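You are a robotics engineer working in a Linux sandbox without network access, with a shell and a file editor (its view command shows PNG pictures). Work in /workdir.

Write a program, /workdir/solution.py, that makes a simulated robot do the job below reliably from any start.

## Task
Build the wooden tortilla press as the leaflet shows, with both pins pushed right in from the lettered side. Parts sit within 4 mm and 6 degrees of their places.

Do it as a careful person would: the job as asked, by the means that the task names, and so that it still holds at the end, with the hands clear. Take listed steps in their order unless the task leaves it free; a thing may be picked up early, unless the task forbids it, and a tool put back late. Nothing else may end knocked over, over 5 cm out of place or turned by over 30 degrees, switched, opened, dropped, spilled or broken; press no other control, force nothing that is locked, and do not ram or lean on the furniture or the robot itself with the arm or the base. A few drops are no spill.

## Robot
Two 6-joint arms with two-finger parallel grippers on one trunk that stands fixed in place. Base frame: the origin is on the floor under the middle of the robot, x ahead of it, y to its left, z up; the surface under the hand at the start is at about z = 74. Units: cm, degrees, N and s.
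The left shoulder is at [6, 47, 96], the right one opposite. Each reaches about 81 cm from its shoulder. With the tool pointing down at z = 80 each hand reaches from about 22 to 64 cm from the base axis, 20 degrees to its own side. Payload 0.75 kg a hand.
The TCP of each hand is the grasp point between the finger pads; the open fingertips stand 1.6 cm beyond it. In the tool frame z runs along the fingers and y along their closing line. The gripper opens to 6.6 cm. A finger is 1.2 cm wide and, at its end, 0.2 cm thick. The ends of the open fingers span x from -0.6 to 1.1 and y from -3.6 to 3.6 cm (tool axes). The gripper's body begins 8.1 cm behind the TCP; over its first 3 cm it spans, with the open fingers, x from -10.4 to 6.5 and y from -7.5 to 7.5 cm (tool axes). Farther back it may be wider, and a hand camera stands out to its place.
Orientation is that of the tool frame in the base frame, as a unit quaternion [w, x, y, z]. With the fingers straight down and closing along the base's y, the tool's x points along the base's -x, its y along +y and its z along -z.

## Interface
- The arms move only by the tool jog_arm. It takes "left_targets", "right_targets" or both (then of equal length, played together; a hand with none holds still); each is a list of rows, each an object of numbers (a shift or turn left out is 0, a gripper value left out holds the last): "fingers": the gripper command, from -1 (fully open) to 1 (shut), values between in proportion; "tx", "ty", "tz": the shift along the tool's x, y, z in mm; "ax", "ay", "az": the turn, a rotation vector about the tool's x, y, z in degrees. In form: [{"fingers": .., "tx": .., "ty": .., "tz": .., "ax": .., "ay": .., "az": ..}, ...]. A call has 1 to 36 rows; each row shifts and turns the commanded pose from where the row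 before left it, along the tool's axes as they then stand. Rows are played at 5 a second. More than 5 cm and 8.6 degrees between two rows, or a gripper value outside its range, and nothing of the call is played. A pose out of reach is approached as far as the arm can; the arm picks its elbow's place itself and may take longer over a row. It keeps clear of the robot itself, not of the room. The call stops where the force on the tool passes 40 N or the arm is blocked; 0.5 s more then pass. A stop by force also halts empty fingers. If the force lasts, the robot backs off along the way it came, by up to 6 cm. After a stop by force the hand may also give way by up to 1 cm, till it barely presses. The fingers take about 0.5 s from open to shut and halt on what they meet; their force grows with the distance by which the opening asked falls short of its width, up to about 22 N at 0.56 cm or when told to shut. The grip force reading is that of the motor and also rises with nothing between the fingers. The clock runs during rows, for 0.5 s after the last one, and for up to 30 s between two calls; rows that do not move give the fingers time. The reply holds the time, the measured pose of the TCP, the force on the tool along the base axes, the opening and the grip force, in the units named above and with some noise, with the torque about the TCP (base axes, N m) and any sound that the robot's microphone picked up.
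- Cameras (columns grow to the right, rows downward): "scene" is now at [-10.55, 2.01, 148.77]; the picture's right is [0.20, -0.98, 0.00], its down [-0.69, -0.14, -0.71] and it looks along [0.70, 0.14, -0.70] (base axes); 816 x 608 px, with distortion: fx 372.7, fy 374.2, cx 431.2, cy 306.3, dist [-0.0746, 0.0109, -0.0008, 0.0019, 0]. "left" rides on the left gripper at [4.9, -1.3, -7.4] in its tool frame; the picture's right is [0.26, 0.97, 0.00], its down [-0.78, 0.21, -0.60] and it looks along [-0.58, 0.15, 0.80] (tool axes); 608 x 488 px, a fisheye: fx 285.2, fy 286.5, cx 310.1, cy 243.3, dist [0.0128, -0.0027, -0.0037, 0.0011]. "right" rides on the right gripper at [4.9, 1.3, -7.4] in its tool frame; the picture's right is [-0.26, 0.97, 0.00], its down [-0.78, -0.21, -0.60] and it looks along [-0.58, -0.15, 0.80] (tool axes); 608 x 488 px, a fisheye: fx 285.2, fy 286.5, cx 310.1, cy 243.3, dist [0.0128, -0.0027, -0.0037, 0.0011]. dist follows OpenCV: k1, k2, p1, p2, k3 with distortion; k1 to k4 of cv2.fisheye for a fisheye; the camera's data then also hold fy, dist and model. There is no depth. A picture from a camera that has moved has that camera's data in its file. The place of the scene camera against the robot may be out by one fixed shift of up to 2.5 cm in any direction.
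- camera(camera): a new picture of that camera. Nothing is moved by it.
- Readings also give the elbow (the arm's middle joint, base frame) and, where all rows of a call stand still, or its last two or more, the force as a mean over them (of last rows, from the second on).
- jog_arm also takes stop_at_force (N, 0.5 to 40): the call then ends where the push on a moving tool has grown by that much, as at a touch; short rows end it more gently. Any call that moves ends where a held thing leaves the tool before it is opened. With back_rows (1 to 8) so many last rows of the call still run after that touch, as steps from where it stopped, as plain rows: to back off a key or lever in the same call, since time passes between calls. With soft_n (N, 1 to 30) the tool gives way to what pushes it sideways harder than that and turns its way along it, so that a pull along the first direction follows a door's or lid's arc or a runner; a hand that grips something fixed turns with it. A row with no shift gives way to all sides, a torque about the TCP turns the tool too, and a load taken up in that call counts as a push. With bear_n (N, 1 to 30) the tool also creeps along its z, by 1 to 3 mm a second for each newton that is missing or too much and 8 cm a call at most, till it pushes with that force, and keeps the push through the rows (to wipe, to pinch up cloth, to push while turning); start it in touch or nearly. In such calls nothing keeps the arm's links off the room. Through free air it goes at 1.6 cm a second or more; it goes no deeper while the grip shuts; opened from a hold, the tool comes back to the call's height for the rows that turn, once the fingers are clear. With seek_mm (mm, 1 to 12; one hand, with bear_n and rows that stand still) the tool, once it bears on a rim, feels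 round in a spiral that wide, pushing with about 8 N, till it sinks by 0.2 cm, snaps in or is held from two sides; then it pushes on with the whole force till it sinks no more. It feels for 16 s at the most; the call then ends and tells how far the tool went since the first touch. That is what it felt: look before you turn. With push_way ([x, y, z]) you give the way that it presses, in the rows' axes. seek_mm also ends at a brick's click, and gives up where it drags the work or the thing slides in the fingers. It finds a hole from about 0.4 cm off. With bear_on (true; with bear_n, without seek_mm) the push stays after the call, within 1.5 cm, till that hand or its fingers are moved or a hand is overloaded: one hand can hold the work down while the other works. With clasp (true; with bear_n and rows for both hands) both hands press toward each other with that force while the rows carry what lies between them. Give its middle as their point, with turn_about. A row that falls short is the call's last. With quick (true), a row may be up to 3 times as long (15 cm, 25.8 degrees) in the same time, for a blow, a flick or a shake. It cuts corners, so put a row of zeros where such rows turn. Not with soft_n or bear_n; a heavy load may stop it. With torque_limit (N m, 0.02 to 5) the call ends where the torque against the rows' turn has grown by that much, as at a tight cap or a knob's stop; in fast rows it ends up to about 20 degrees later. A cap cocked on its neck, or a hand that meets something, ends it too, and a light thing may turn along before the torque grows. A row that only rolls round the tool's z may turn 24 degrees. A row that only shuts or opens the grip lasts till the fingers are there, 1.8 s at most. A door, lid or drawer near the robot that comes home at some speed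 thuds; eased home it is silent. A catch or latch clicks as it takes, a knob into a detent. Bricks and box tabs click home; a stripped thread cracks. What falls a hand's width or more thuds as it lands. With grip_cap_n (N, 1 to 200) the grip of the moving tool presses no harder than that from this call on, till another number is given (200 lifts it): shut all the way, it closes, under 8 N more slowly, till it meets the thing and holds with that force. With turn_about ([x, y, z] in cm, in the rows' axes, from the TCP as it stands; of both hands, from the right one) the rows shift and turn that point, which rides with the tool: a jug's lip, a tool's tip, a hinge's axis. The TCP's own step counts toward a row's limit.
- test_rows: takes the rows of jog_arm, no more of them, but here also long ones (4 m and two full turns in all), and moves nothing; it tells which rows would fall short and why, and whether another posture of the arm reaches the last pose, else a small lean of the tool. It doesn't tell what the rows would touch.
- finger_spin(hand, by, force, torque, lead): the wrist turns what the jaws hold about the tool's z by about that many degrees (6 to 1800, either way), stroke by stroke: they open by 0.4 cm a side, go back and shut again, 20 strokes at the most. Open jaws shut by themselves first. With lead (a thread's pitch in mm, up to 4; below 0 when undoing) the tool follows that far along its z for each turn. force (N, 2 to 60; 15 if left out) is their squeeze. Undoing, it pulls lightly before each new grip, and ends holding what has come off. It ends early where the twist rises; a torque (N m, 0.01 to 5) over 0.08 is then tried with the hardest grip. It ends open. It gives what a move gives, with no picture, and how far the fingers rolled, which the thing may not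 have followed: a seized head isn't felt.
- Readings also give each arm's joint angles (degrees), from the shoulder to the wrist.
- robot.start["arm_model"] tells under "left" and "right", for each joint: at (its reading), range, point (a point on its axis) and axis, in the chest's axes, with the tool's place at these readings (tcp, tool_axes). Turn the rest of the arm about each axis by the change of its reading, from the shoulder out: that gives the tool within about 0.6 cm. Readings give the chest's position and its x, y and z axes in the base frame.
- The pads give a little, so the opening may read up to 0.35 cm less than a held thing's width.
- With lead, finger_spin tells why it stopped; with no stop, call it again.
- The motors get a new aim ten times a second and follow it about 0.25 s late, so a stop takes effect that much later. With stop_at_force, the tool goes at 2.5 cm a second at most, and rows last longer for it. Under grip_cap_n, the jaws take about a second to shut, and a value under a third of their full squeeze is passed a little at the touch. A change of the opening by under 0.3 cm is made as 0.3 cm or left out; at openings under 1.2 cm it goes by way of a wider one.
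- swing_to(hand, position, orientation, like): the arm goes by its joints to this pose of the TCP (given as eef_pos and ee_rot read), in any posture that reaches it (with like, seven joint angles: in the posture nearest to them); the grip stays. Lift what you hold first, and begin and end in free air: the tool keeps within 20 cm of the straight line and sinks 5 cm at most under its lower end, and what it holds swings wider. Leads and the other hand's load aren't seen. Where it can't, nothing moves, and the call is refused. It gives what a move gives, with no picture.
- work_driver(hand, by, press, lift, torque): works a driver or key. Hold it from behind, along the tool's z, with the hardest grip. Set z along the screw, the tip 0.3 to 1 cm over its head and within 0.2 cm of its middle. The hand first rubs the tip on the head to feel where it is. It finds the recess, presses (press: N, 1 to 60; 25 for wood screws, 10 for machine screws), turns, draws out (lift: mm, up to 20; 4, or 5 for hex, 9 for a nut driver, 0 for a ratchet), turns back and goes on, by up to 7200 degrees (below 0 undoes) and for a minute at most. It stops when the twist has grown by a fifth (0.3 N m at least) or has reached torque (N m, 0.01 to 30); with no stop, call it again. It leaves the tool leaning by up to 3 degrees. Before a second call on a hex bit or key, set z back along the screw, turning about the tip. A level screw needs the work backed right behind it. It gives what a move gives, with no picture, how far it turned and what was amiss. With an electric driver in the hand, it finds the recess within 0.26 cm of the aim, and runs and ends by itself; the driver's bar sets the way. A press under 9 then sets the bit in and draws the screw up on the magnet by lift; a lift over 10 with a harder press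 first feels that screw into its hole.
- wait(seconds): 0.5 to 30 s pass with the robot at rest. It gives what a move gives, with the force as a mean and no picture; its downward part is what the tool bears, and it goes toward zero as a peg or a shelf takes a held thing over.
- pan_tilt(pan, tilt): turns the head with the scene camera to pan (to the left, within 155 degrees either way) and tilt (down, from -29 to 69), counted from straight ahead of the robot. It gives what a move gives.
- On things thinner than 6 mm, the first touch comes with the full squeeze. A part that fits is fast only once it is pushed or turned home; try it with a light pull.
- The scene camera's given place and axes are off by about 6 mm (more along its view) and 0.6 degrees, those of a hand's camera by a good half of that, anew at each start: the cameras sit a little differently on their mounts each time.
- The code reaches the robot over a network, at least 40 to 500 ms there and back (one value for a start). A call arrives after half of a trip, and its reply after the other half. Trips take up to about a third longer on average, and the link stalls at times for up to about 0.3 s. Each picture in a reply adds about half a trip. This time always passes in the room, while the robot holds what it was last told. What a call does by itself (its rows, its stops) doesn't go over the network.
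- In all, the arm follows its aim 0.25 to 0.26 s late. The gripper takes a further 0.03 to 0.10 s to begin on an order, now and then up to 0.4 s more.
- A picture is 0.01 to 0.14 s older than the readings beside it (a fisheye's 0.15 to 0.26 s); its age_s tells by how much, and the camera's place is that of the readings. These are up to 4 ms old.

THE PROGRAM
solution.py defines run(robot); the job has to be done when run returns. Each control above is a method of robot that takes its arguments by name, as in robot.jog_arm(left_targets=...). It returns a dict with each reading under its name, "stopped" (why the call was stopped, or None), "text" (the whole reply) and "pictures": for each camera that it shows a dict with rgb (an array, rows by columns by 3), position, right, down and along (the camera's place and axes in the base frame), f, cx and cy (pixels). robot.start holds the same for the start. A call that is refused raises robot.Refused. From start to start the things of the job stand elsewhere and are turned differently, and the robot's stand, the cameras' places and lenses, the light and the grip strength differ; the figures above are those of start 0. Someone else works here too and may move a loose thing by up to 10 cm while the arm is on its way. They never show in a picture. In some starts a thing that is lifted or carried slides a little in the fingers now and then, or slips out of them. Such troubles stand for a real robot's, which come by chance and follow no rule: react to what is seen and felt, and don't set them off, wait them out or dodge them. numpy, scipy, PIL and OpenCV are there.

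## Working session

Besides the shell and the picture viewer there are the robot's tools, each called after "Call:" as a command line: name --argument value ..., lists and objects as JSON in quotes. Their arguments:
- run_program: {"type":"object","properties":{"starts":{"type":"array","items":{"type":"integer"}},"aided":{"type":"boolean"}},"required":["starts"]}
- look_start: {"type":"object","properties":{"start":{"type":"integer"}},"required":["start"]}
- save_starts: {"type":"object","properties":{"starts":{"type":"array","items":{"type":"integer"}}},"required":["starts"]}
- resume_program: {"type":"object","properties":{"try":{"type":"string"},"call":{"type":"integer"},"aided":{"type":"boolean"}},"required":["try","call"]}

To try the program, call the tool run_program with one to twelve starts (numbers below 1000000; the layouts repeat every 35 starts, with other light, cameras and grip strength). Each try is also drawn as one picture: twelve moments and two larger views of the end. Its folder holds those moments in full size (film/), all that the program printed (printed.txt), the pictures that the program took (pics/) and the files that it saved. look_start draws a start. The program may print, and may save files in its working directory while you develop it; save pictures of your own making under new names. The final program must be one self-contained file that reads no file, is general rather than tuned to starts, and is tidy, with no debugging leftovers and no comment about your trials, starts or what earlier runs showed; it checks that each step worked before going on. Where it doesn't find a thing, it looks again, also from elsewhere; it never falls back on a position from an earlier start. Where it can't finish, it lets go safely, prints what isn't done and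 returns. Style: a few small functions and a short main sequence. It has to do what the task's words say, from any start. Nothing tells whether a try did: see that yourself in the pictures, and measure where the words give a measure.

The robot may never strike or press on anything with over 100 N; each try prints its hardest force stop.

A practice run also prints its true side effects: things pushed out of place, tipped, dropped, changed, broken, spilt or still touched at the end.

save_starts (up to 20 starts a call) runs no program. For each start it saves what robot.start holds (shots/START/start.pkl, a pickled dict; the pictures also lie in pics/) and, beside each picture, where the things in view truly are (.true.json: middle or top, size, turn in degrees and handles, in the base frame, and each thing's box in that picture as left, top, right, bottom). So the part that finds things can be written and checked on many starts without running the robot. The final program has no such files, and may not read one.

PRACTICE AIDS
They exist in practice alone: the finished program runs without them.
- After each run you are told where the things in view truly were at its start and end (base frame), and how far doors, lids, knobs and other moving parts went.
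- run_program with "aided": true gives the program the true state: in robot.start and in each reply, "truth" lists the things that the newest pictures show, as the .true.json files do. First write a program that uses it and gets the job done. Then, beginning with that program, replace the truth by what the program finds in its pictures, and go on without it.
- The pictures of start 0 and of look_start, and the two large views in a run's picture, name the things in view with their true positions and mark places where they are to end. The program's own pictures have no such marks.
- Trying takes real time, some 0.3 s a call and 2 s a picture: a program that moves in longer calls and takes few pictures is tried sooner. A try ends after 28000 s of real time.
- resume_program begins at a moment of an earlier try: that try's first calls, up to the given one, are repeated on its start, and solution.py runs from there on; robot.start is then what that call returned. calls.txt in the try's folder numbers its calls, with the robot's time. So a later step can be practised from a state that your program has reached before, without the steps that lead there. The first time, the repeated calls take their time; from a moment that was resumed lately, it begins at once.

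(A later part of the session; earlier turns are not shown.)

```bash
cd /workdir && wc -l src/*.py && cat src/a_geom.py src/f_plan.py
```

```text
  222 src/a_geom.py
  143 src/b_vision.py
  140 src/c_world.py
  243 src/d_arm.py
  139 src/e_survey.py
  369 src/f_plan.py
  524 src/g_job.py
 1780 total
"""Builds the wooden tortilla press: posts, plate, pin, lever, pin.

The parts are found by their colours and outlines, and a Kalman filter keeps their places
together with the errors of the arms and cameras. Units are cm and degrees; a pose is a
4 x 4 matrix, and most functions also take stacks of poses.
"""
import itertools

import cv2
import numpy as np
from numpy.linalg import inv, norm
from scipy.ndimage import grey_erosion, uniform_filter
from scipy.spatial.distance import cdist
from scipy.spatial.transform import Rotation

TABLE = 74.0
OPEN = 6.6


class Trouble(Exception):
    """A step did not go as planned."""


# ---------------------------------------------------------------- poses

def unit(v):
    return v / (norm(v, axis=-1, keepdims=True) + 1e-12)


def pose(at=(0, 0, 0), turn=(0, 0, 0)):
    at, turn = np.broadcast_arrays(np.array(at, float), np.array(turn, float))
    T = np.zeros(at.shape[:-1] + (4, 4))
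    turned = Rotation.from_rotvec(turn.reshape(-1, 3).copy(), degrees=True)
    T[..., :3, :3] = turned.as_matrix().reshape(at.shape + (3,))
    T[..., :3, 3], T[..., 3, 3] = at, 1
    return T


def pose6(v):
    return pose(v[..., :3], v[..., 3:])


def six(T):
    """Shift and rotation vector of a pose."""
    turn = Rotation.from_matrix(T[..., :3, :3].reshape(-1, 3, 3)).as_rotvec(degrees=True)
    return np.concatenate([T[..., :3, 3], turn.reshape(T.shape[:-2] + (3,))], -1)


def about(axis, degrees):
    return pose(turn=np.multiply.outer(degrees, np.eye(3)["xyz".index(axis)]))


def on_table(x, y, yaw):
    return pose(np.stack(np.broadcast_arrays(x, y, TABLE), -1)) @ about("z", yaw)


def bearing(way):
    return np.degrees(np.arctan2(way[..., 1], way[..., 0]))


def heading(T):
    return bearing(T[..., 0])


def raised(T, height):
    return pose((0, 0, height)) @ T


def flat(T):
    return on_table(T[0, 3], T[1, 3], heading(T))


def put(T, points):
    return np.asarray(points, float) @ np.swapaxes(T[..., :3, :3], -1, -2) + T[..., None, :3, 3]


def between(A, B):
    """Poses along the straight way from A to B."""
    step = six(inv(A) @ B)
    count = int(max(norm(step[:3]), norm(step[3:]) / 5)) + 1
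    return A @ pose6(np.outer(np.arange(1, count + 1) / count, step))


def grid(*axes):
    return np.stack(np.meshgrid(*axes, indexing="ij"), -1).reshape(-1, len(axes))


# ---------------------------------------------------------------- shapes

def loft(x0, x1, near, far=None):
    """A convex piece between two (y, z) sections."""
    return np.array([[(x0, *p) for p in near], [(x1, *p) for p in (near if far is None else far)]], float)


def box(x0, x1, y0, y1, z0, z1):
    return loft(x0, x1, [(y0, z0), (y1, z0), (y1, z1), (y0, z1)])


def disc(radius, z, corners=20):
    angle = np.arange(corners) * 2 * np.pi / corners
    return np.c_[radius * np.cos(angle), z + radius * np.sin(angle)]


def lathe(z, *profile):
    """Round pieces along x at height z, from (x, radius) pairs."""
    return [loft(x0, x1, disc(r0, z), disc(r1, z)) for (x0, r0), (x1, r1) in zip(profile, profile[1:])]


def bore(x, z, half_width):
    """The two rims of a pin hole."""
    return [(np.array([(x + a, s * half_width, b) for a, b in disc(0.69, z, 16)]), np.array([0.0, s, 0]))
            for s in (-1, 1)]


class Shape:
    """A solid of convex pieces, with points spread along its edges."""
    SHARP, ROUND, RIM = range(3)

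    def __init__(self, tone, pieces, rims=(), bevel=0.0, step=0.35, smooth=False):
        self.tone, self.bevel, self.smooth = tone, bevel, smooth
        self.pieces = [p.reshape(-1, 3) for p in pieces]
        self.corners = np.vstack(self.pieces)
        self.middle, self.top = (self.corners.min(0) + self.corners.max(0)) / 2, self.corners[:, 2].max()
        self.planes = np.tile([0, 0, 0, -1.0], (len(pieces), max(p.shape[1] for p in pieces) + 2, 1))
        edges = [(a, b, out, out, self.RIM) for rim, out in rims for a, b in zip(rim, np.roll(rim, -1, 0))]
        for planes, (A, B) in zip(self.planes, pieces):
            n, A2, B2 = len(A), np.roll(A, -1, 0), np.roll(B, -1, 0)
            caps = [np.cross(C[1] - C[0], C[2] - C[0]) for C in (A, B)]
            out, on = unit(np.vstack([np.cross(A2 - A, B - A), *caps])), np.vstack([A, A[0], B[0]])
            out *= np.sign(((on - (A + B).mean(0) / 2) * out).sum(1))[:, None]
            planes[:n + 2] = np.c_[out, -(out * on).sum(1)]
            for i in range(n):
                edges += [(A[i], A2[i], out[i], out[n], self.SHARP), (B[i], B2[i], out[i], out[n + 1], self.SHARP),
                          (A[i], B[i], out[(i - 1) % n], out[i], self.ROUND if n > 8 else self.SHARP)]
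        self.spread_points(edges, step)

    def spread_points(self, edges, step):
        """Samples the edges and drops the seams between pieces."""
        counts = [max(1, round(norm(e[1] - e[0]) / step)) for e in edges]
        a, b, face1, face2, kind = (np.repeat(v, counts, 0) for v in map(np.array, zip(*edges)))
        points = a + (b - a) * np.concatenate([(np.arange(c) + 0.5) / c for c in counts])[:, None]
        along = unit(b - a)
        fill = np.mean([self.inside(points + 0.02 * (np.cos(t) * face1 + np.sin(t) * np.cross(along, face1)))
                        for t in (np.arange(24) + 0.5) * np.pi / 12], 0)
        keep = (kind == self.RIM) | np.where(kind == self.ROUND, fill < 0.55, (abs(fill - 0.5) > 0.1) & (fill < 0.9))
        self.points, self.along, self.face1, self.face2, self.kind, self.hollow = (
            v[keep] for v in (points, along, face1, face2, kind, fill > 0.55))

    def inside(self, points):
        return ((self.planes[..., :3] @ points.T + self.planes[..., 3:]).max(1) < 0).any(0)

    def hides(self, eye, points, shrink=0.02):
        """Which points lie behind the solid, seen from the eye."""
        rate = self.planes[..., :3] @ (points - eye).T
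        rate = np.where(abs(rate) < 1e-9, 1e-9, rate)
        t = -(self.planes[..., :3] @ eye + self.planes[..., 3] + shrink)[..., None] / rate
        return (np.where(rate < 0, t, 0).max(1).clip(0) < np.where(rate > 0, t, 1).min(1).clip(None, 1)).any(0)

    def seen(self, eye):
        """The edge points that the eye sees: places, directions, outward ways, and which are on the contour."""
        ray = unit(eye - self.points)
        lit1, lit2 = (self.face1 * ray).sum(1), (self.face2 * ray).sum(1)
        sharp, contour = self.kind == self.SHARP, (lit1 * lit2 < 0) & ~self.hollow
        ok = np.where(self.kind == self.ROUND, contour, np.maximum(lit1, lit2) > 0.12) | self.hollow & sharp
        ok[ok] = ~self.hides(eye, self.points[ok])
        corner = (self.face1 + self.face2) / (1 + (self.face1 * self.face2).sum(1))[:, None]
        out = unit(np.cross(self.along, ray))
        out *= np.where((corner * out).sum(1) < 0, -1, 1)[:, None]
        if self.smooth:
            ok[ok] = ~self.hides(eye, eye + 3 * (self.points + 0.04 * out - eye)[ok], 0)
        rounding = (np.where(contour[:, None], out, unit(corner)) - corner) * (sharp & ~self.hollow)[:, None]
        return (self.points + self.bevel * rounding)[ok], self.along[ok], out[ok], contour[ok]


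def base_shape():
    pieces = [box(-12, 12, -8.5, 8.5, 0, 1.2), box(-8.2, 8.2, -8.5, 8.5, 1.2, 2.8)]
    for x0, x1 in (-12, -8.2), (8.2, 12):
        pieces.append(loft(x0, x1, [(-1.45, 1.2), (1.45, 1.2), (1.95, 2.8), (-1.95, 2.8)]))
        pieces += [loft(x0, x1, [(s * 4.85, 1.2), (s * 8.5, 1.2), (s * 8.5, 2.8), (s * 4.35, 2.8)]) for s in (-1, 1)]
    return Shape("dark", pieces, bevel=0.1)


def post_shape(height):
    foot = loft(-1.6, 1.6, [(-1.6, 0), (1.6, 0), (1.1, 1.6), (-1.1, 1.6)])
    return Shape("light", [foot, box(-1.6, 1.6, -1.1, 1.1, 1.6, height)], bore(0, height - 2, 1.1), 0.04, 0.25)


def finger_shape(opening, sections):
    """Both fingers in the tool frame, from sections (z, x from, x to, thickness)."""
    pieces = []
    for s in -1, 1:
        rings = [[(x, s * (opening / 2 + y), z) for x, y in ((x0, 0), (x1, 0), (x1, thick), (x0, thick))]
                 for z, x0, x1, thick in sections]
        pieces += [np.array(pair) for pair in zip(rings, rings[1:])]
    return Shape("black", pieces, step=0.25)


FINGER = [(1.58, -0.11, 0.89, 0.09), (-2, -0.73, 1.83, 0.92), (-4, -1.2, 2.6, 3.6), (-8, -2, 2.6, 3.6)]
GRIPPER = Shape("black", [box(-4, 6.5, -7.5, 7.5, -12, -7), box(-4, 4, -4, 4, -24, -12)], step=9)
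SHAPES = {
    "base": base_shape(),
    "short post": post_shape(7.3),
    "tall post": post_shape(10.1),
    "plate": Shape("dark", [box(-8, 8, -8, 8, 0, 2.2), box(-11.4, 6, -1.95, 1.95, 2.2, 5.2)],
                   bore(-9.8, 3.7, 1.95), 0.12),
    "lever": Shape("light", [box(-5.55, 12.95, -1.95, 1.95, 0, 2.6)]
                   + lathe(1.3, (-12.95, 1), (-12.6, 1.25), (-7.2, 1.05), (-5.55, 1.2)), bore(11.35, 1.3, 1.95), 0.03),
    "pin": Shape("dark", lathe(0, (-2, 0.85), (-1.75, 1.09), (0, 1.09)) + lathe(0, (0, 0.6), (8.6, 0.6), (9.3, 0.28)),
                 step=0.25, smooth=True),
    "pin rest": Shape("light", [box(-5.5, 5.5, -3, 3, 0, 1.6)]),
    "leaflet": Shape("grey", [np.array([[(x, y, z) for x, z in ((0, 0), (0.3, 0), (13.7, 26.5), (13.4, 26.5))]
                                         for y in (-21, 21)], float)], step=1),
}
RESTS = {kind: [np.eye(4)] for kind in SHAPES} | {
    "pin": [pose((0, 0, 2.2)), pose((0, 0, 1.1), (0, 3.4, 0))],
    **{kind: [np.eye(4), pose((0, 0, 1.6), (0, 90, 0)), pose((0, 0, 1.6), (90 + tilt, 0, 0))]
       for kind, tilt in (("short post", 3.9), ("tall post", 2.8))}}
HOLES = {"short post": (0, 0, 5.3), "tall post": (0, 0, 8.1), "plate": (-9.8, 0, 3.7), "lever": (11.35, 0, 1.3)}
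PLAY = {"short post": (0.12, 0.08, 0.03, 1, 0.5, 1.2), "tall post": (0.12, 0.08, 0.03, 1, 0.5, 1.2),
        "plate": (0.12, 0.1, 0.01, 0.05, 0.05, 1), "lever": (0.15, 0.15, 0.01, 0.05, 0.05, 1.2),
        "pin": (0.1, 0.2, 0.05, 0.6, 0.6, 0.6)}
MASS = {"plate": 0.46, "lever": 0.14, "tall post": 0.045, "short post": 0.035, "pin": 0.015}


# ---------------------------------------------------------------- choosing hands, grasps and places

def grasps(centres, yaws, leans=range(-50, 51, 5)):
    """Tool poses on a thing that put the pads at a centre: every centre with every yaw and lean."""
    centre, yaw, lean = grid(range(len(centres)), yaws, leans).T
    return pose(np.array(centres)[centre]) @ about("z", yaw) @ about("y", lean) @ DOWN @ pose((-0.4, 0, 0))


LIFTS = {
    "short post": grasps([(0, 0, 6.2)], [0, 90]),
    "tall post": grasps([(0, 0, 9.0)], [0, 90]),
    "plate": grasps([(-0.7, 0, 4.3)], [0, 180]),
    "lever": grasps([(1.9, 0, 2.0)], [0, 180]),
    "pin": grasps([(-1.1, 0, 0.7)], [0, 180]),
}
RAISES = {kind: np.vstack([about("z", side) @ grasps([(0.8, 0, SHAPES[kind].top - 1.5)], [yaw], [lean * sign])
                           for lean in (50, 40, 60, 75, 90, 105, 120) for side in (0, 90)
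                           for yaw, sign in ((0, 1), (180, -1))]) for kind in ("short post", "tall post")}
POKES = {"short post": (0, 0, 2.3), "tall post": (0, 0, 2.3), "plate": (4, 0, 3.7), "lever": (-4.5, 0, 1.3),
         "pin": (-0.7, 0, 0)}
DRAGS = {
    "base": grasps([(x, 0, 3.2) for x in (-10.6, 10.6)], [0, 180], range(-30, 31, 15)),
    "plate": grasps([(x, 0, 4.3) for x in (-7, -1, 4)], [0, 180], range(-40, 41, 20)),
    "lever": grasps([(x, 0, 2.0) for x in (-4, 3, 10)], [0, 180], range(-40, 41, 20)),
}
ALIKE = {"short post": about("z", [0, 180]), "tall post": about("z", [0, 180]), "plate": about("z", [0]),
         "lever": about("z", [0]), "pin": about("x", range(-45, 46, 15))}
HAND_OVER = {"short post": 3, "tall post": 3, "plate": np.inf, "lever": 5, "pin": 1}


def width_in(grasp, kind):
    """How wide a thing is between the fingers."""
    if kind.endswith("post"):
        return 2.2 if abs(grasp[1, 1]) > 0.7 else 3.2
    return 2.2 if kind == "pin" else 3.9


def crowding(poses, points, reliefs):
    """A cost for bringing points near to things, which is infinite where they touch."""
    return sum(np.where(relief.gap(poses, points) < 0.1, cost, 0) for relief, cost in zip(reliefs, (np.inf, 0.5)))


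def effort(arm, tools, mass=0.0, reliefs=(), opening=OPEN):
    """The cost of having the tool at these poses; infinite where it can't be done."""
    slant = 1 + tools[..., 2, 2]
    cost = strain(arm.joints(tools), mass) + 3 * slant ** 2 + 0.5 * slant
    cost[np.isfinite(cost)] += crowding(tools[np.isfinite(cost)], hand_points(opening), reliefs)
    return cost


class Seat:
    """A place in the press: the part's pose in the base's frame, the way out, and where it must meet an opening."""

    def __init__(self, name, kind, side, at, out, gates, meets, before):
        self.name, self.kind, self.side, self.at, self.gates = name, kind, side, at, gates
        self.meets, self.part, self.pushes_left = [before[i] for i in meets], None, 8 if kind == "pin" else 4
        self.out = np.array(out, float)
        self.outside, self.deepest = pose(np.outer([gates[0] + 1.6, (gates[-1] - 1.5) * (kind == "pin")], out))
        self.tools = at @ ALIKE[kind][:, None] @ LIFTS[kind]
        stand = on_table(50, 0, 0)
        relief = Relief([put(stand @ s.at, piece) for s in before for piece in SHAPES[s.kind].pieces], 0.25)
        clear = relief.gap(stand @ self.deepest @ self.tools, hand_points(width_in(LIFTS[kind][0], kind) + 1)) > 0.1
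        if "post" in kind:
            clear &= abs((put(self.tools, [(4.9, 0, -7.4)])[..., 0, :] - at[:3, 3]) @ self.out) > 3
        behind = {"plate": (1, 0, 0), "lever": (-1, 0, 0)}.get(kind, out)
        self.cost = np.where(clear, 1 - unit(np.cross(self.tools[..., :3, 1], (0, 0, -1))) @ behind, np.inf)

    def place_cost(self, arm, site, some=np.s_[:, :], reliefs=()):
        """The cost of each way of putting the part in, with the base at the site."""
        return self.cost[some] + sum(effort(arm, site @ shift @ self.tools[some], MASS[self.kind], reliefs)
                                     for shift in (self.deepest, self.outside))

    def offset(self, point):
        """How far a point of the part is from its place, in the base's axes."""
        return (put(inv(self.part.carrier.pose()) @ self.part.pose(), [point]) - put(self.at, [point]))[0]

    def expect(self, offset, doubt):
        """Takes the part to be so far from its place; the farther out it is, the more play it has."""
        base, play = self.part.carrier, np.multiply(PLAY[self.kind], 1 + min(norm(offset), 3))
        self.part.settle(base.pose() @ pose(offset) @ self.at, play + np.r_[doubt, 0, 0, 0], base)

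    def fault(self):
        """How far the part is from its place, as a share of the 0.4 cm and 6 degrees that are allowed."""
        T = inv(self.part.carrier.pose()) @ self.part.pose()
        axes = abs((T[:3, :3] * self.at[:3, :3]).sum(0))[:1 if self.kind == "pin" else 3]
< truncated lines 319-328 >
        corners = put(self.at, SHAPES[self.kind].corners)
        return np.vstack([corners, put(self.outside, corners)])


def make_seats():
    """The leaflet's steps; the pins come from the lettered side, which is the base's -y."""
    posts = [(f"{kind} {n}", kind, -end, pose((9.8 * end, y, 1.2)), (end, 0, 0), [3.8], [])
             for kind, end in (("short post", -1), ("tall post", 1)) for n, y in ((1, 3.15), (2, -3.15))]
    pins = [(f"pin {n}", "pin", -1, pose((x, -4.25, z), (0, 0, 90)), (0, -1, 0), [9.3, 7], meets)
            for n, x, z, meets in ((1, -9.8, 6.5, [1, 4, 0]), (2, 9.8, 9.3, [3, 6, 2]))]
    plate = "plate", "plate", 1, pose((0, 0, 2.8)), (0, 0, 1), [8.5, 5.7, 3.5], [0, 1, 2, 3]
    lever = "lever", "lever", -1, pose((-1.55, 0, 8.0)), (0, 0, 1), [3.3], [2, 3]
    seats = []
    for step in *posts, plate, pins[0], lever, pins[1]:
        seats.append(Seat(*step, seats))
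    return seats


def pick_cost(world, arm, thing, poses, holds):
    """The cost of lifting a thing at these poses, for each of its alike poses and each hold."""
    tools = poses[..., None, None, :, :] @ ALIKE[thing.kind][:, None] @ holds
    opening, reliefs = width_in(LIFTS[thing.kind][-1], thing.kind) + 2, world.reliefs(thing)
    return sum(effort(arm, shift @ tools, MASS[thing.kind], reliefs, opening) for shift in pose([(0, 0, 0), (0, 0, 4)]))


def choose(world, thing, seat):
    """The cheapest way to bring a thing to a seat: cost, arm, grasp, and its pose in the seat."""
    ways, fixed = [], world.fixed_reliefs()
    for arm in world.arms:
        pick = pick_cost(world, arm, thing, thing.pose(), LIFTS[thing.kind])
        place = seat.place_cost(arm, world.base.pose(), reliefs=fixed)
        hold = (pick.min(0) + place.min(0)).argmin()
        grasp = ALIKE[thing.kind][pick[:, hold].argmin()] @ LIFTS[thing.kind][hold]
        goal = seat.tools[place[:, hold].argmin(), hold] @ inv(grasp)
        ways.append((pick[:, hold].min() + place[:, hold].min(), arm, grasp, goal))
    return min(ways, key=lambda way: way[0])


def readiness(world, thing, poses):
    """For each pose of a part, the cost of bringing it to its seat; out of reach, it grows with the distance."""
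    seat = next(s for s in world.seats if s.kind == thing.kind and s.part is None)
    cost = np.full(len(poses), 20.0)
    for arm in world.arms:
        place = seat.place_cost(arm, world.site).min(0)
        good = np.flatnonzero(place < place.min() + 1)
        if len(good):
            some = good[np.linspace(0, len(good) - 1, min(len(good), 8)).round().astype(int)]
            direct = (pick_cost(world, arm, thing, poses, LIFTS[thing.kind][some]).min(1) + place[some]).min(1)
            later = 6 + place.min() + 0.08 * norm(poses[:, :2, 3] - (45, 40 * arm.side), axis=1)
            cost = np.min([cost, direct, later], 0)
    return cost


def hemmed_in(world, thing):
    """Whether the press, once it stands, would make it hard for both hands to lift a pin or post."""
    press = [put(world.site @ s.at, piece) for s in world.seats if s.kind != "pin" for piece in SHAPES[s.kind].pieces]
    tools, reliefs = thing.pose() @ ALIKE[thing.kind][:, None] @ LIFTS[thing.kind], [Relief(press, 1.5)]
    return all(effort(arm, tools, 0, reliefs, 4.2).min() > 2.5 for arm in world.arms)


def site_cost(world, poses):
    """For each pose of the base, the cost of the steps that remain; a part is best put in by the arm on its side."""
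    seats, fixed = [seat for seat in world.seats if seat.part is None], world.fixed_reliefs()
    cost = np.max([crowding(poses, seat.run_in(), fixed) for seat in seats], 0)
    for seat in sorted(seats, key=lambda s: s.kind != "plate"):
        ok, usable = np.isfinite(cost), (seat.cost < 1.5) & (np.arange(seat.cost.shape[1]) % 21 % 2 == 0)
        costs = []
        for arm in world.arms:
            ways = seat.place_cost(arm, poses[ok, None], usable, fixed[:seat.kind == "pin"])
            for pin in world.loose("pin")[:seat.kind == "pin"]:
                ways += pick_cost(world, arm, pin, pin.pose(), LIFTS["pin"]).min(0)[np.nonzero(usable)[1]].clip(0, 5)
            costs.append(ways.min(1, initial=np.inf) + (0 if arm.side == seat.side else HAND_OVER[seat.kind]))
        cost[ok] += np.minimum(*costs) * (0.5 if "post" in seat.kind else 1)
    return cost


def footprint(thing):
    """Points a little above the table that cover what the thing stands on."""
    low, high = thing.shape.corners.min(0), thing.shape.corners.max(0)
    return grid(*(np.linspace(a, b, int((b - a) / 2.5) + 2) for a, b in zip(low[:2], high[:2])), [0.5])


def spots_round(thing):
    """A grid of shifts and turns of a thing on the table, with its present pose in the middle."""
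    T, shifts = thing.pose(), np.arange(-28, 29, 2)
    steps = grid(shifts, shifts, np.arange(-195, 196, 15))
    return on_table(*(steps + (T[0, 3], T[1, 3], heading(T))).T).reshape(29, 29, 27, 4, 4)


def covers(poses, points, pieces, margin):
    return Relief(pieces, margin).gap(poses, points) < 0


def stands_safely(world, thing, poses):
    """Whether a thing's middle part is well inside the table's edges."""
    points = put(poses, 0.4 * footprint(thing))[..., :2]
    return ((points > world.table[0] + 2.5) & (points < world.table[1] - 2.5)).all((-1, -2))


def rest_cost(world, thing, poses, keep_out):
    """The cost of leaving a thing at each of these poses."""
    points, hard = footprint(thing), pieces_of(world.obstacles(thing))
    ok = stands_safely(world, thing, poses) & ~covers(poses, points, hard, 1) & ~covers(poses, points, keep_out, 2)
    cost = np.full(ok.shape, np.inf)
    cost[ok] = site_cost(world, poses[ok]) if thing is world.base else readiness(world, thing, poses[ok])
    cost[ok] += 0.5 * covers(poses[ok], points, hard, 3)
    return cost + (0 if thing is world.base else covers(poses, points, world.work_room(2.5), 0.5))


STEP_COST = 0.03 * norm(grid(*[[-1, 0, 1]] * 3) * (1, 1, 1.5), axis=1).reshape(3, 3, 3)


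def spread(total, cost):
    """The least costs of reaching each node of a grid, from initial costs and the cost of passing a node."""
    for _ in range(80):
        before, total = total, np.minimum(total, grey_erosion(total, structure=-STEP_COST, mode="nearest") + cost)
        if (total == before).all():
            break
    return total


def trace_back(total, node):
    route, padded = [node], np.pad(total, 1, constant_values=np.inf)
    while total[node] > 0:
        near = padded[tuple(slice(i, i + 3) for i in node)] + np.where(STEP_COST > 0, STEP_COST, np.inf)
        node = tuple(np.add(node, np.unravel_index(near.argmin(), near.shape)) - 1)
        route.append(node)
    return route[::-1]


def passing_cost(world, thing, spots):
    """The cost of sliding a thing through each pose; lighter parts can be cleared away first."""
    points, hard = footprint(thing), world.obstacles(thing)
    cost = np.where(stands_safely(world, thing, spots), 0.0, 3)
    cost += 4 * covers(spots, points, pieces_of(hard), 0.25) + 0.5 * covers(spots, points, pieces_of(hard), 1.5)
    for other in world.loose():
        if other is not thing and other not in hard:
            cost += (0.05 if "post" in other.kind else 0.25) * covers(spots, points, other.pieces(), 1.5)
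    return cost


def plan_drag(world, thing, keep_out):
    """The next drag toward the best spot for a thing: arm, grasp and route. None if it lies well as it is."""
    spots, here = spots_round(thing), (14, 14, 13)
    rest, passing = rest_cost(world, thing, spots, keep_out), passing_cost(world, thing, spots)
    safe = np.maximum(rest, uniform_filter(np.minimum(rest, rest.min() + 2), 3))
    onward = np.minimum(safe, 0.7 + spread(safe, passing))
    if not np.isfinite(onward[here]):
        raise Trouble(f"there is no good place for the {thing.kind}")
    dbg.log("plan", thing.kind, "here", rest[here], "best", rest.min(), "onward", onward[here])  #D
    if rest[here] < onward[here] + 0.3:
        return None
    start, reliefs = np.full(rest.shape, np.inf), world.reliefs(thing)
    start[here], best = 0, (np.inf, None, None, None)
    for arm in world.arms:
        first = effort(arm, thing.pose() @ DRAGS[thing.kind], 0, reliefs, 5.5)
        for i in np.argsort(first)[:min(6, np.isfinite(first).sum())]:
            holding = effort(arm, spots @ DRAGS[thing.kind][i], 0, [world.relief(0.5, *world.loose())], 4)
            total = spread(start, passing + 0.03 * holding)
            total_on = np.where(onward < onward[here] - 0.15, total + onward + 0.3 * first[i], np.inf)
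            if total_on.min() < best[0]:
                end = np.unravel_index(total_on.argmin(), total.shape)
                best = total_on.min(), arm, DRAGS[thing.kind][i], np.array([spots[n] for n in trace_back(total, end)])
    if thing is world.base:
        world.site = spots[np.unravel_index((safe + spread(start, passing)).argmin(), rest.shape)]
    return best[1:]


def ways_to_lift(world, thing):
    """The handiest grasps on a small part, each with its cost and arm; a held part stays as it is held."""
    if thing.carrier:
        return [(0, thing.carrier, inv(thing.pose()) @ thing.carrier.pose())]
    holds, ways = (RAISES if thing.fallen() else LIFTS)[thing.kind], []
    every = (ALIKE[thing.kind][:, None] @ holds).reshape(-1, 4, 4)
    for arm in world.arms:
        costs = pick_cost(world, arm, thing, thing.pose(), holds).ravel()
        ways += [(costs[i], arm, every[i]) for i in np.argsort(costs)[:14] if np.isfinite(costs[i])]
    return ways


def lying_cost(world, post, poses):
    """For each pose of a fallen post, the cost of standing it up from there later on."""
    picks = np.min([pick_cost(world, arm, post, poses, RAISES[post.kind][:4]) for arm in world.arms], (0, 2, 3))
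    free = world.relief(3, post).gap(poses, grid([0], [0], np.linspace(0, post.shape.top, 5))) > 0
    return np.where(free & stands_safely(world, post, poses @ pose(post.shape.middle)), 13 + picks, np.inf)


def plan_hop(world, thing, keep_out=()):
    """The best way to lift a small part to another spot: cost, arm, grasp and that spot."""
    places = spots_round(thing)[::2, ::2, 1:-2:2].reshape(-1, 4, 4)
    spots = places @ RESTS[thing.kind][thing.kind == "pin"]
    rest = rest_cost(world, thing, spots, [*keep_out, *pieces_of(t for t in world.loose() if t is not thing)])
    if thing.fallen() and not thing.carrier:
        turned = places @ inv(flat(thing.pose())) @ thing.pose()
        spots, rest = np.vstack([spots, turned]), np.r_[rest, lying_cost(world, thing, turned)]
    rest += 0.01 * norm(spots[:, :3, 3] - thing.pose()[:3, 3], axis=1)
    best, reliefs = (np.inf, None, None, None), world.reliefs(thing)
    for pick, arm, grasp in ways_to_lift(world, thing):
        cost = rest + 0.5 * pick + effort(arm, spots @ grasp, 0, reliefs, 4.5)
        if cost.min() < best[0]:
            best = cost.min(), arm, grasp, spots[cost.argmin()]
    return best


def vantage(arm, points, azimuth, busy=()):
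    """A tool pose from which the camera sees these points, clear of the other hand at its busy poses."""
    turn, height, distance, aside = grid(np.arange(0, 360, 15), [20, 35, 50], [21, 26, 32], [20, 32]).T
    eyes = pose(points.mean(0)) @ about("z", turn + 180) @ about("y", height) @ pose(np.outer(distance, (-1, 0, 0)))
    tools = eyes @ about("y", aside - 90) @ DOWN @ pose(-arm.mount[:3, 3])
    joints, other = arm.joints(tools), arm.other()
    cost = strain(joints) + 1 - np.cos(np.radians(turn - azimuth)) + 0.05 * distance + 0.01 * abs(height - 35)
    cost[arm.world.relief(2).gap(tools, hand_points(OPEN)) < 2] = np.inf
    solids = [(t.shape, t.pose()) for t in arm.world.known()] + [s for T in busy for s in other.solids(T)]
    taken, best = other.outside(other.joints(np.array([other.pose(), *busy]))), np.flatnonzero(np.isfinite(cost))
    for i in best:
        hidden = [shape.hides((inv(T) @ eyes[i])[:3, 3], put(inv(T), points)) for shape, T in solids]
        gap = clearance(arm.outside(joints[i]), taken)
        cost[i] += 4 * np.any(hidden, 0).mean() + (np.inf if gap < 3.5 else 0.1 * max(8 - gap, 0))
    for i in best[np.argsort(cost[best])]:
        if np.isfinite(cost[i]) and arm.route(tools[i])[1] > 3:
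            return tools[i]
    return None


def fingertips(points, ways, leans, rolls=(0,), spins=(0,)):
    """Tool poses that put the ends of the shut fingers at these points, leaning along the ways and rolled about them."""
    lean, roll, spin = grid(leans, rolls, spins).T
    slants = about("x", roll) @ about("y", -lean) @ about("z", spin) @ DOWN @ pose((-0.4, 0, -1.58))
    return ((pose(points) @ about("z", bearing(ways)))[..., None, :, :] @ slants).reshape(-1, 4, 4)


def cheapest_shove(world, thing, strokes):
    """Of each arm's first and last tool poses for shoving a thing: the best arm, first and last, if any."""
    best, reliefs = (np.inf,), world.reliefs(thing)
    for arm, (first, last) in zip(world.arms, strokes):
        cost = effort(arm, first, 0, reliefs, 0) + effort(arm, last, 0, reliefs, 0)
        if cost.min() < best[0]:
            best = cost.min(), arm, first[cost.argmin()], last[cost.argmin()]
    return best[1:]


def plan_rake(world, thing):
    """How to hook shut fingers over the far edge of a bar that is out of reach, and pull it nearer."""
    top, ends = (5.2, (-9, 4)) if thing.kind == "plate" else (2.4, (-11, 11))
    points = put(thing.pose(), grid(np.linspace(*ends, 12), [0], [top - 1.1]))
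    across, strokes = thing.pose()[:3, 1], []
    for arm in world.arms:
        outward = unit((points - (6, 47 * arm.side, 0)) * (1, 1, 0))
        tips = points + 3.2 * np.sign(outward @ across)[:, None] * across
        strokes.append([fingertips(tips - pull * outward, outward, np.r_[25:50:5] - pull) for pull in (0, 7)])
    return cheapest_shove(world, thing, strokes)


def after_poke(seat):
    """The offset that is left after one push, which is kept short in case that the part jams."""
    ahead = seat.offset(POKES[seat.kind]) @ seat.out
    return seat.out * ahead / 2 * (ahead > 3.8)


def plan_poke(world, seat):
    """How to push a part toward home with shut fingers: a post or pin along its way in, a bar back into line."""
    point, base = np.array(POKES[seat.kind]), world.base.pose()
    offset, way, beyond = seat.offset(point), -seat.out, 0.2 if seat.kind == "pin" else 0.5
    if seat.kind in DRAGS:
        axis = abs(seat.offset(seat.part.shape.middle)[:2]).argmax()
        way, beyond = -np.sign(offset[axis]) * np.eye(3)[axis], 0.05
    depth = 0.05 * seat.part.shape.inside(point - np.outer(np.arange(0, 20, 0.05), way @ seat.at[:3, :3])).sum()
    face = put(seat.at, [point])[0] - (depth + 0.4) * way
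    ends = face + offset - 0.8 * way, face + after_poke(seat) + beyond * way
    leans = [12, 20, 30, 40]["post" in seat.kind:]
    stroke = [base @ fingertips(end, way, leans, [-25, 0, 25], [0, 180]) for end in ends]
    return cheapest_shove(world, seat.part, [stroke] * 2)
```

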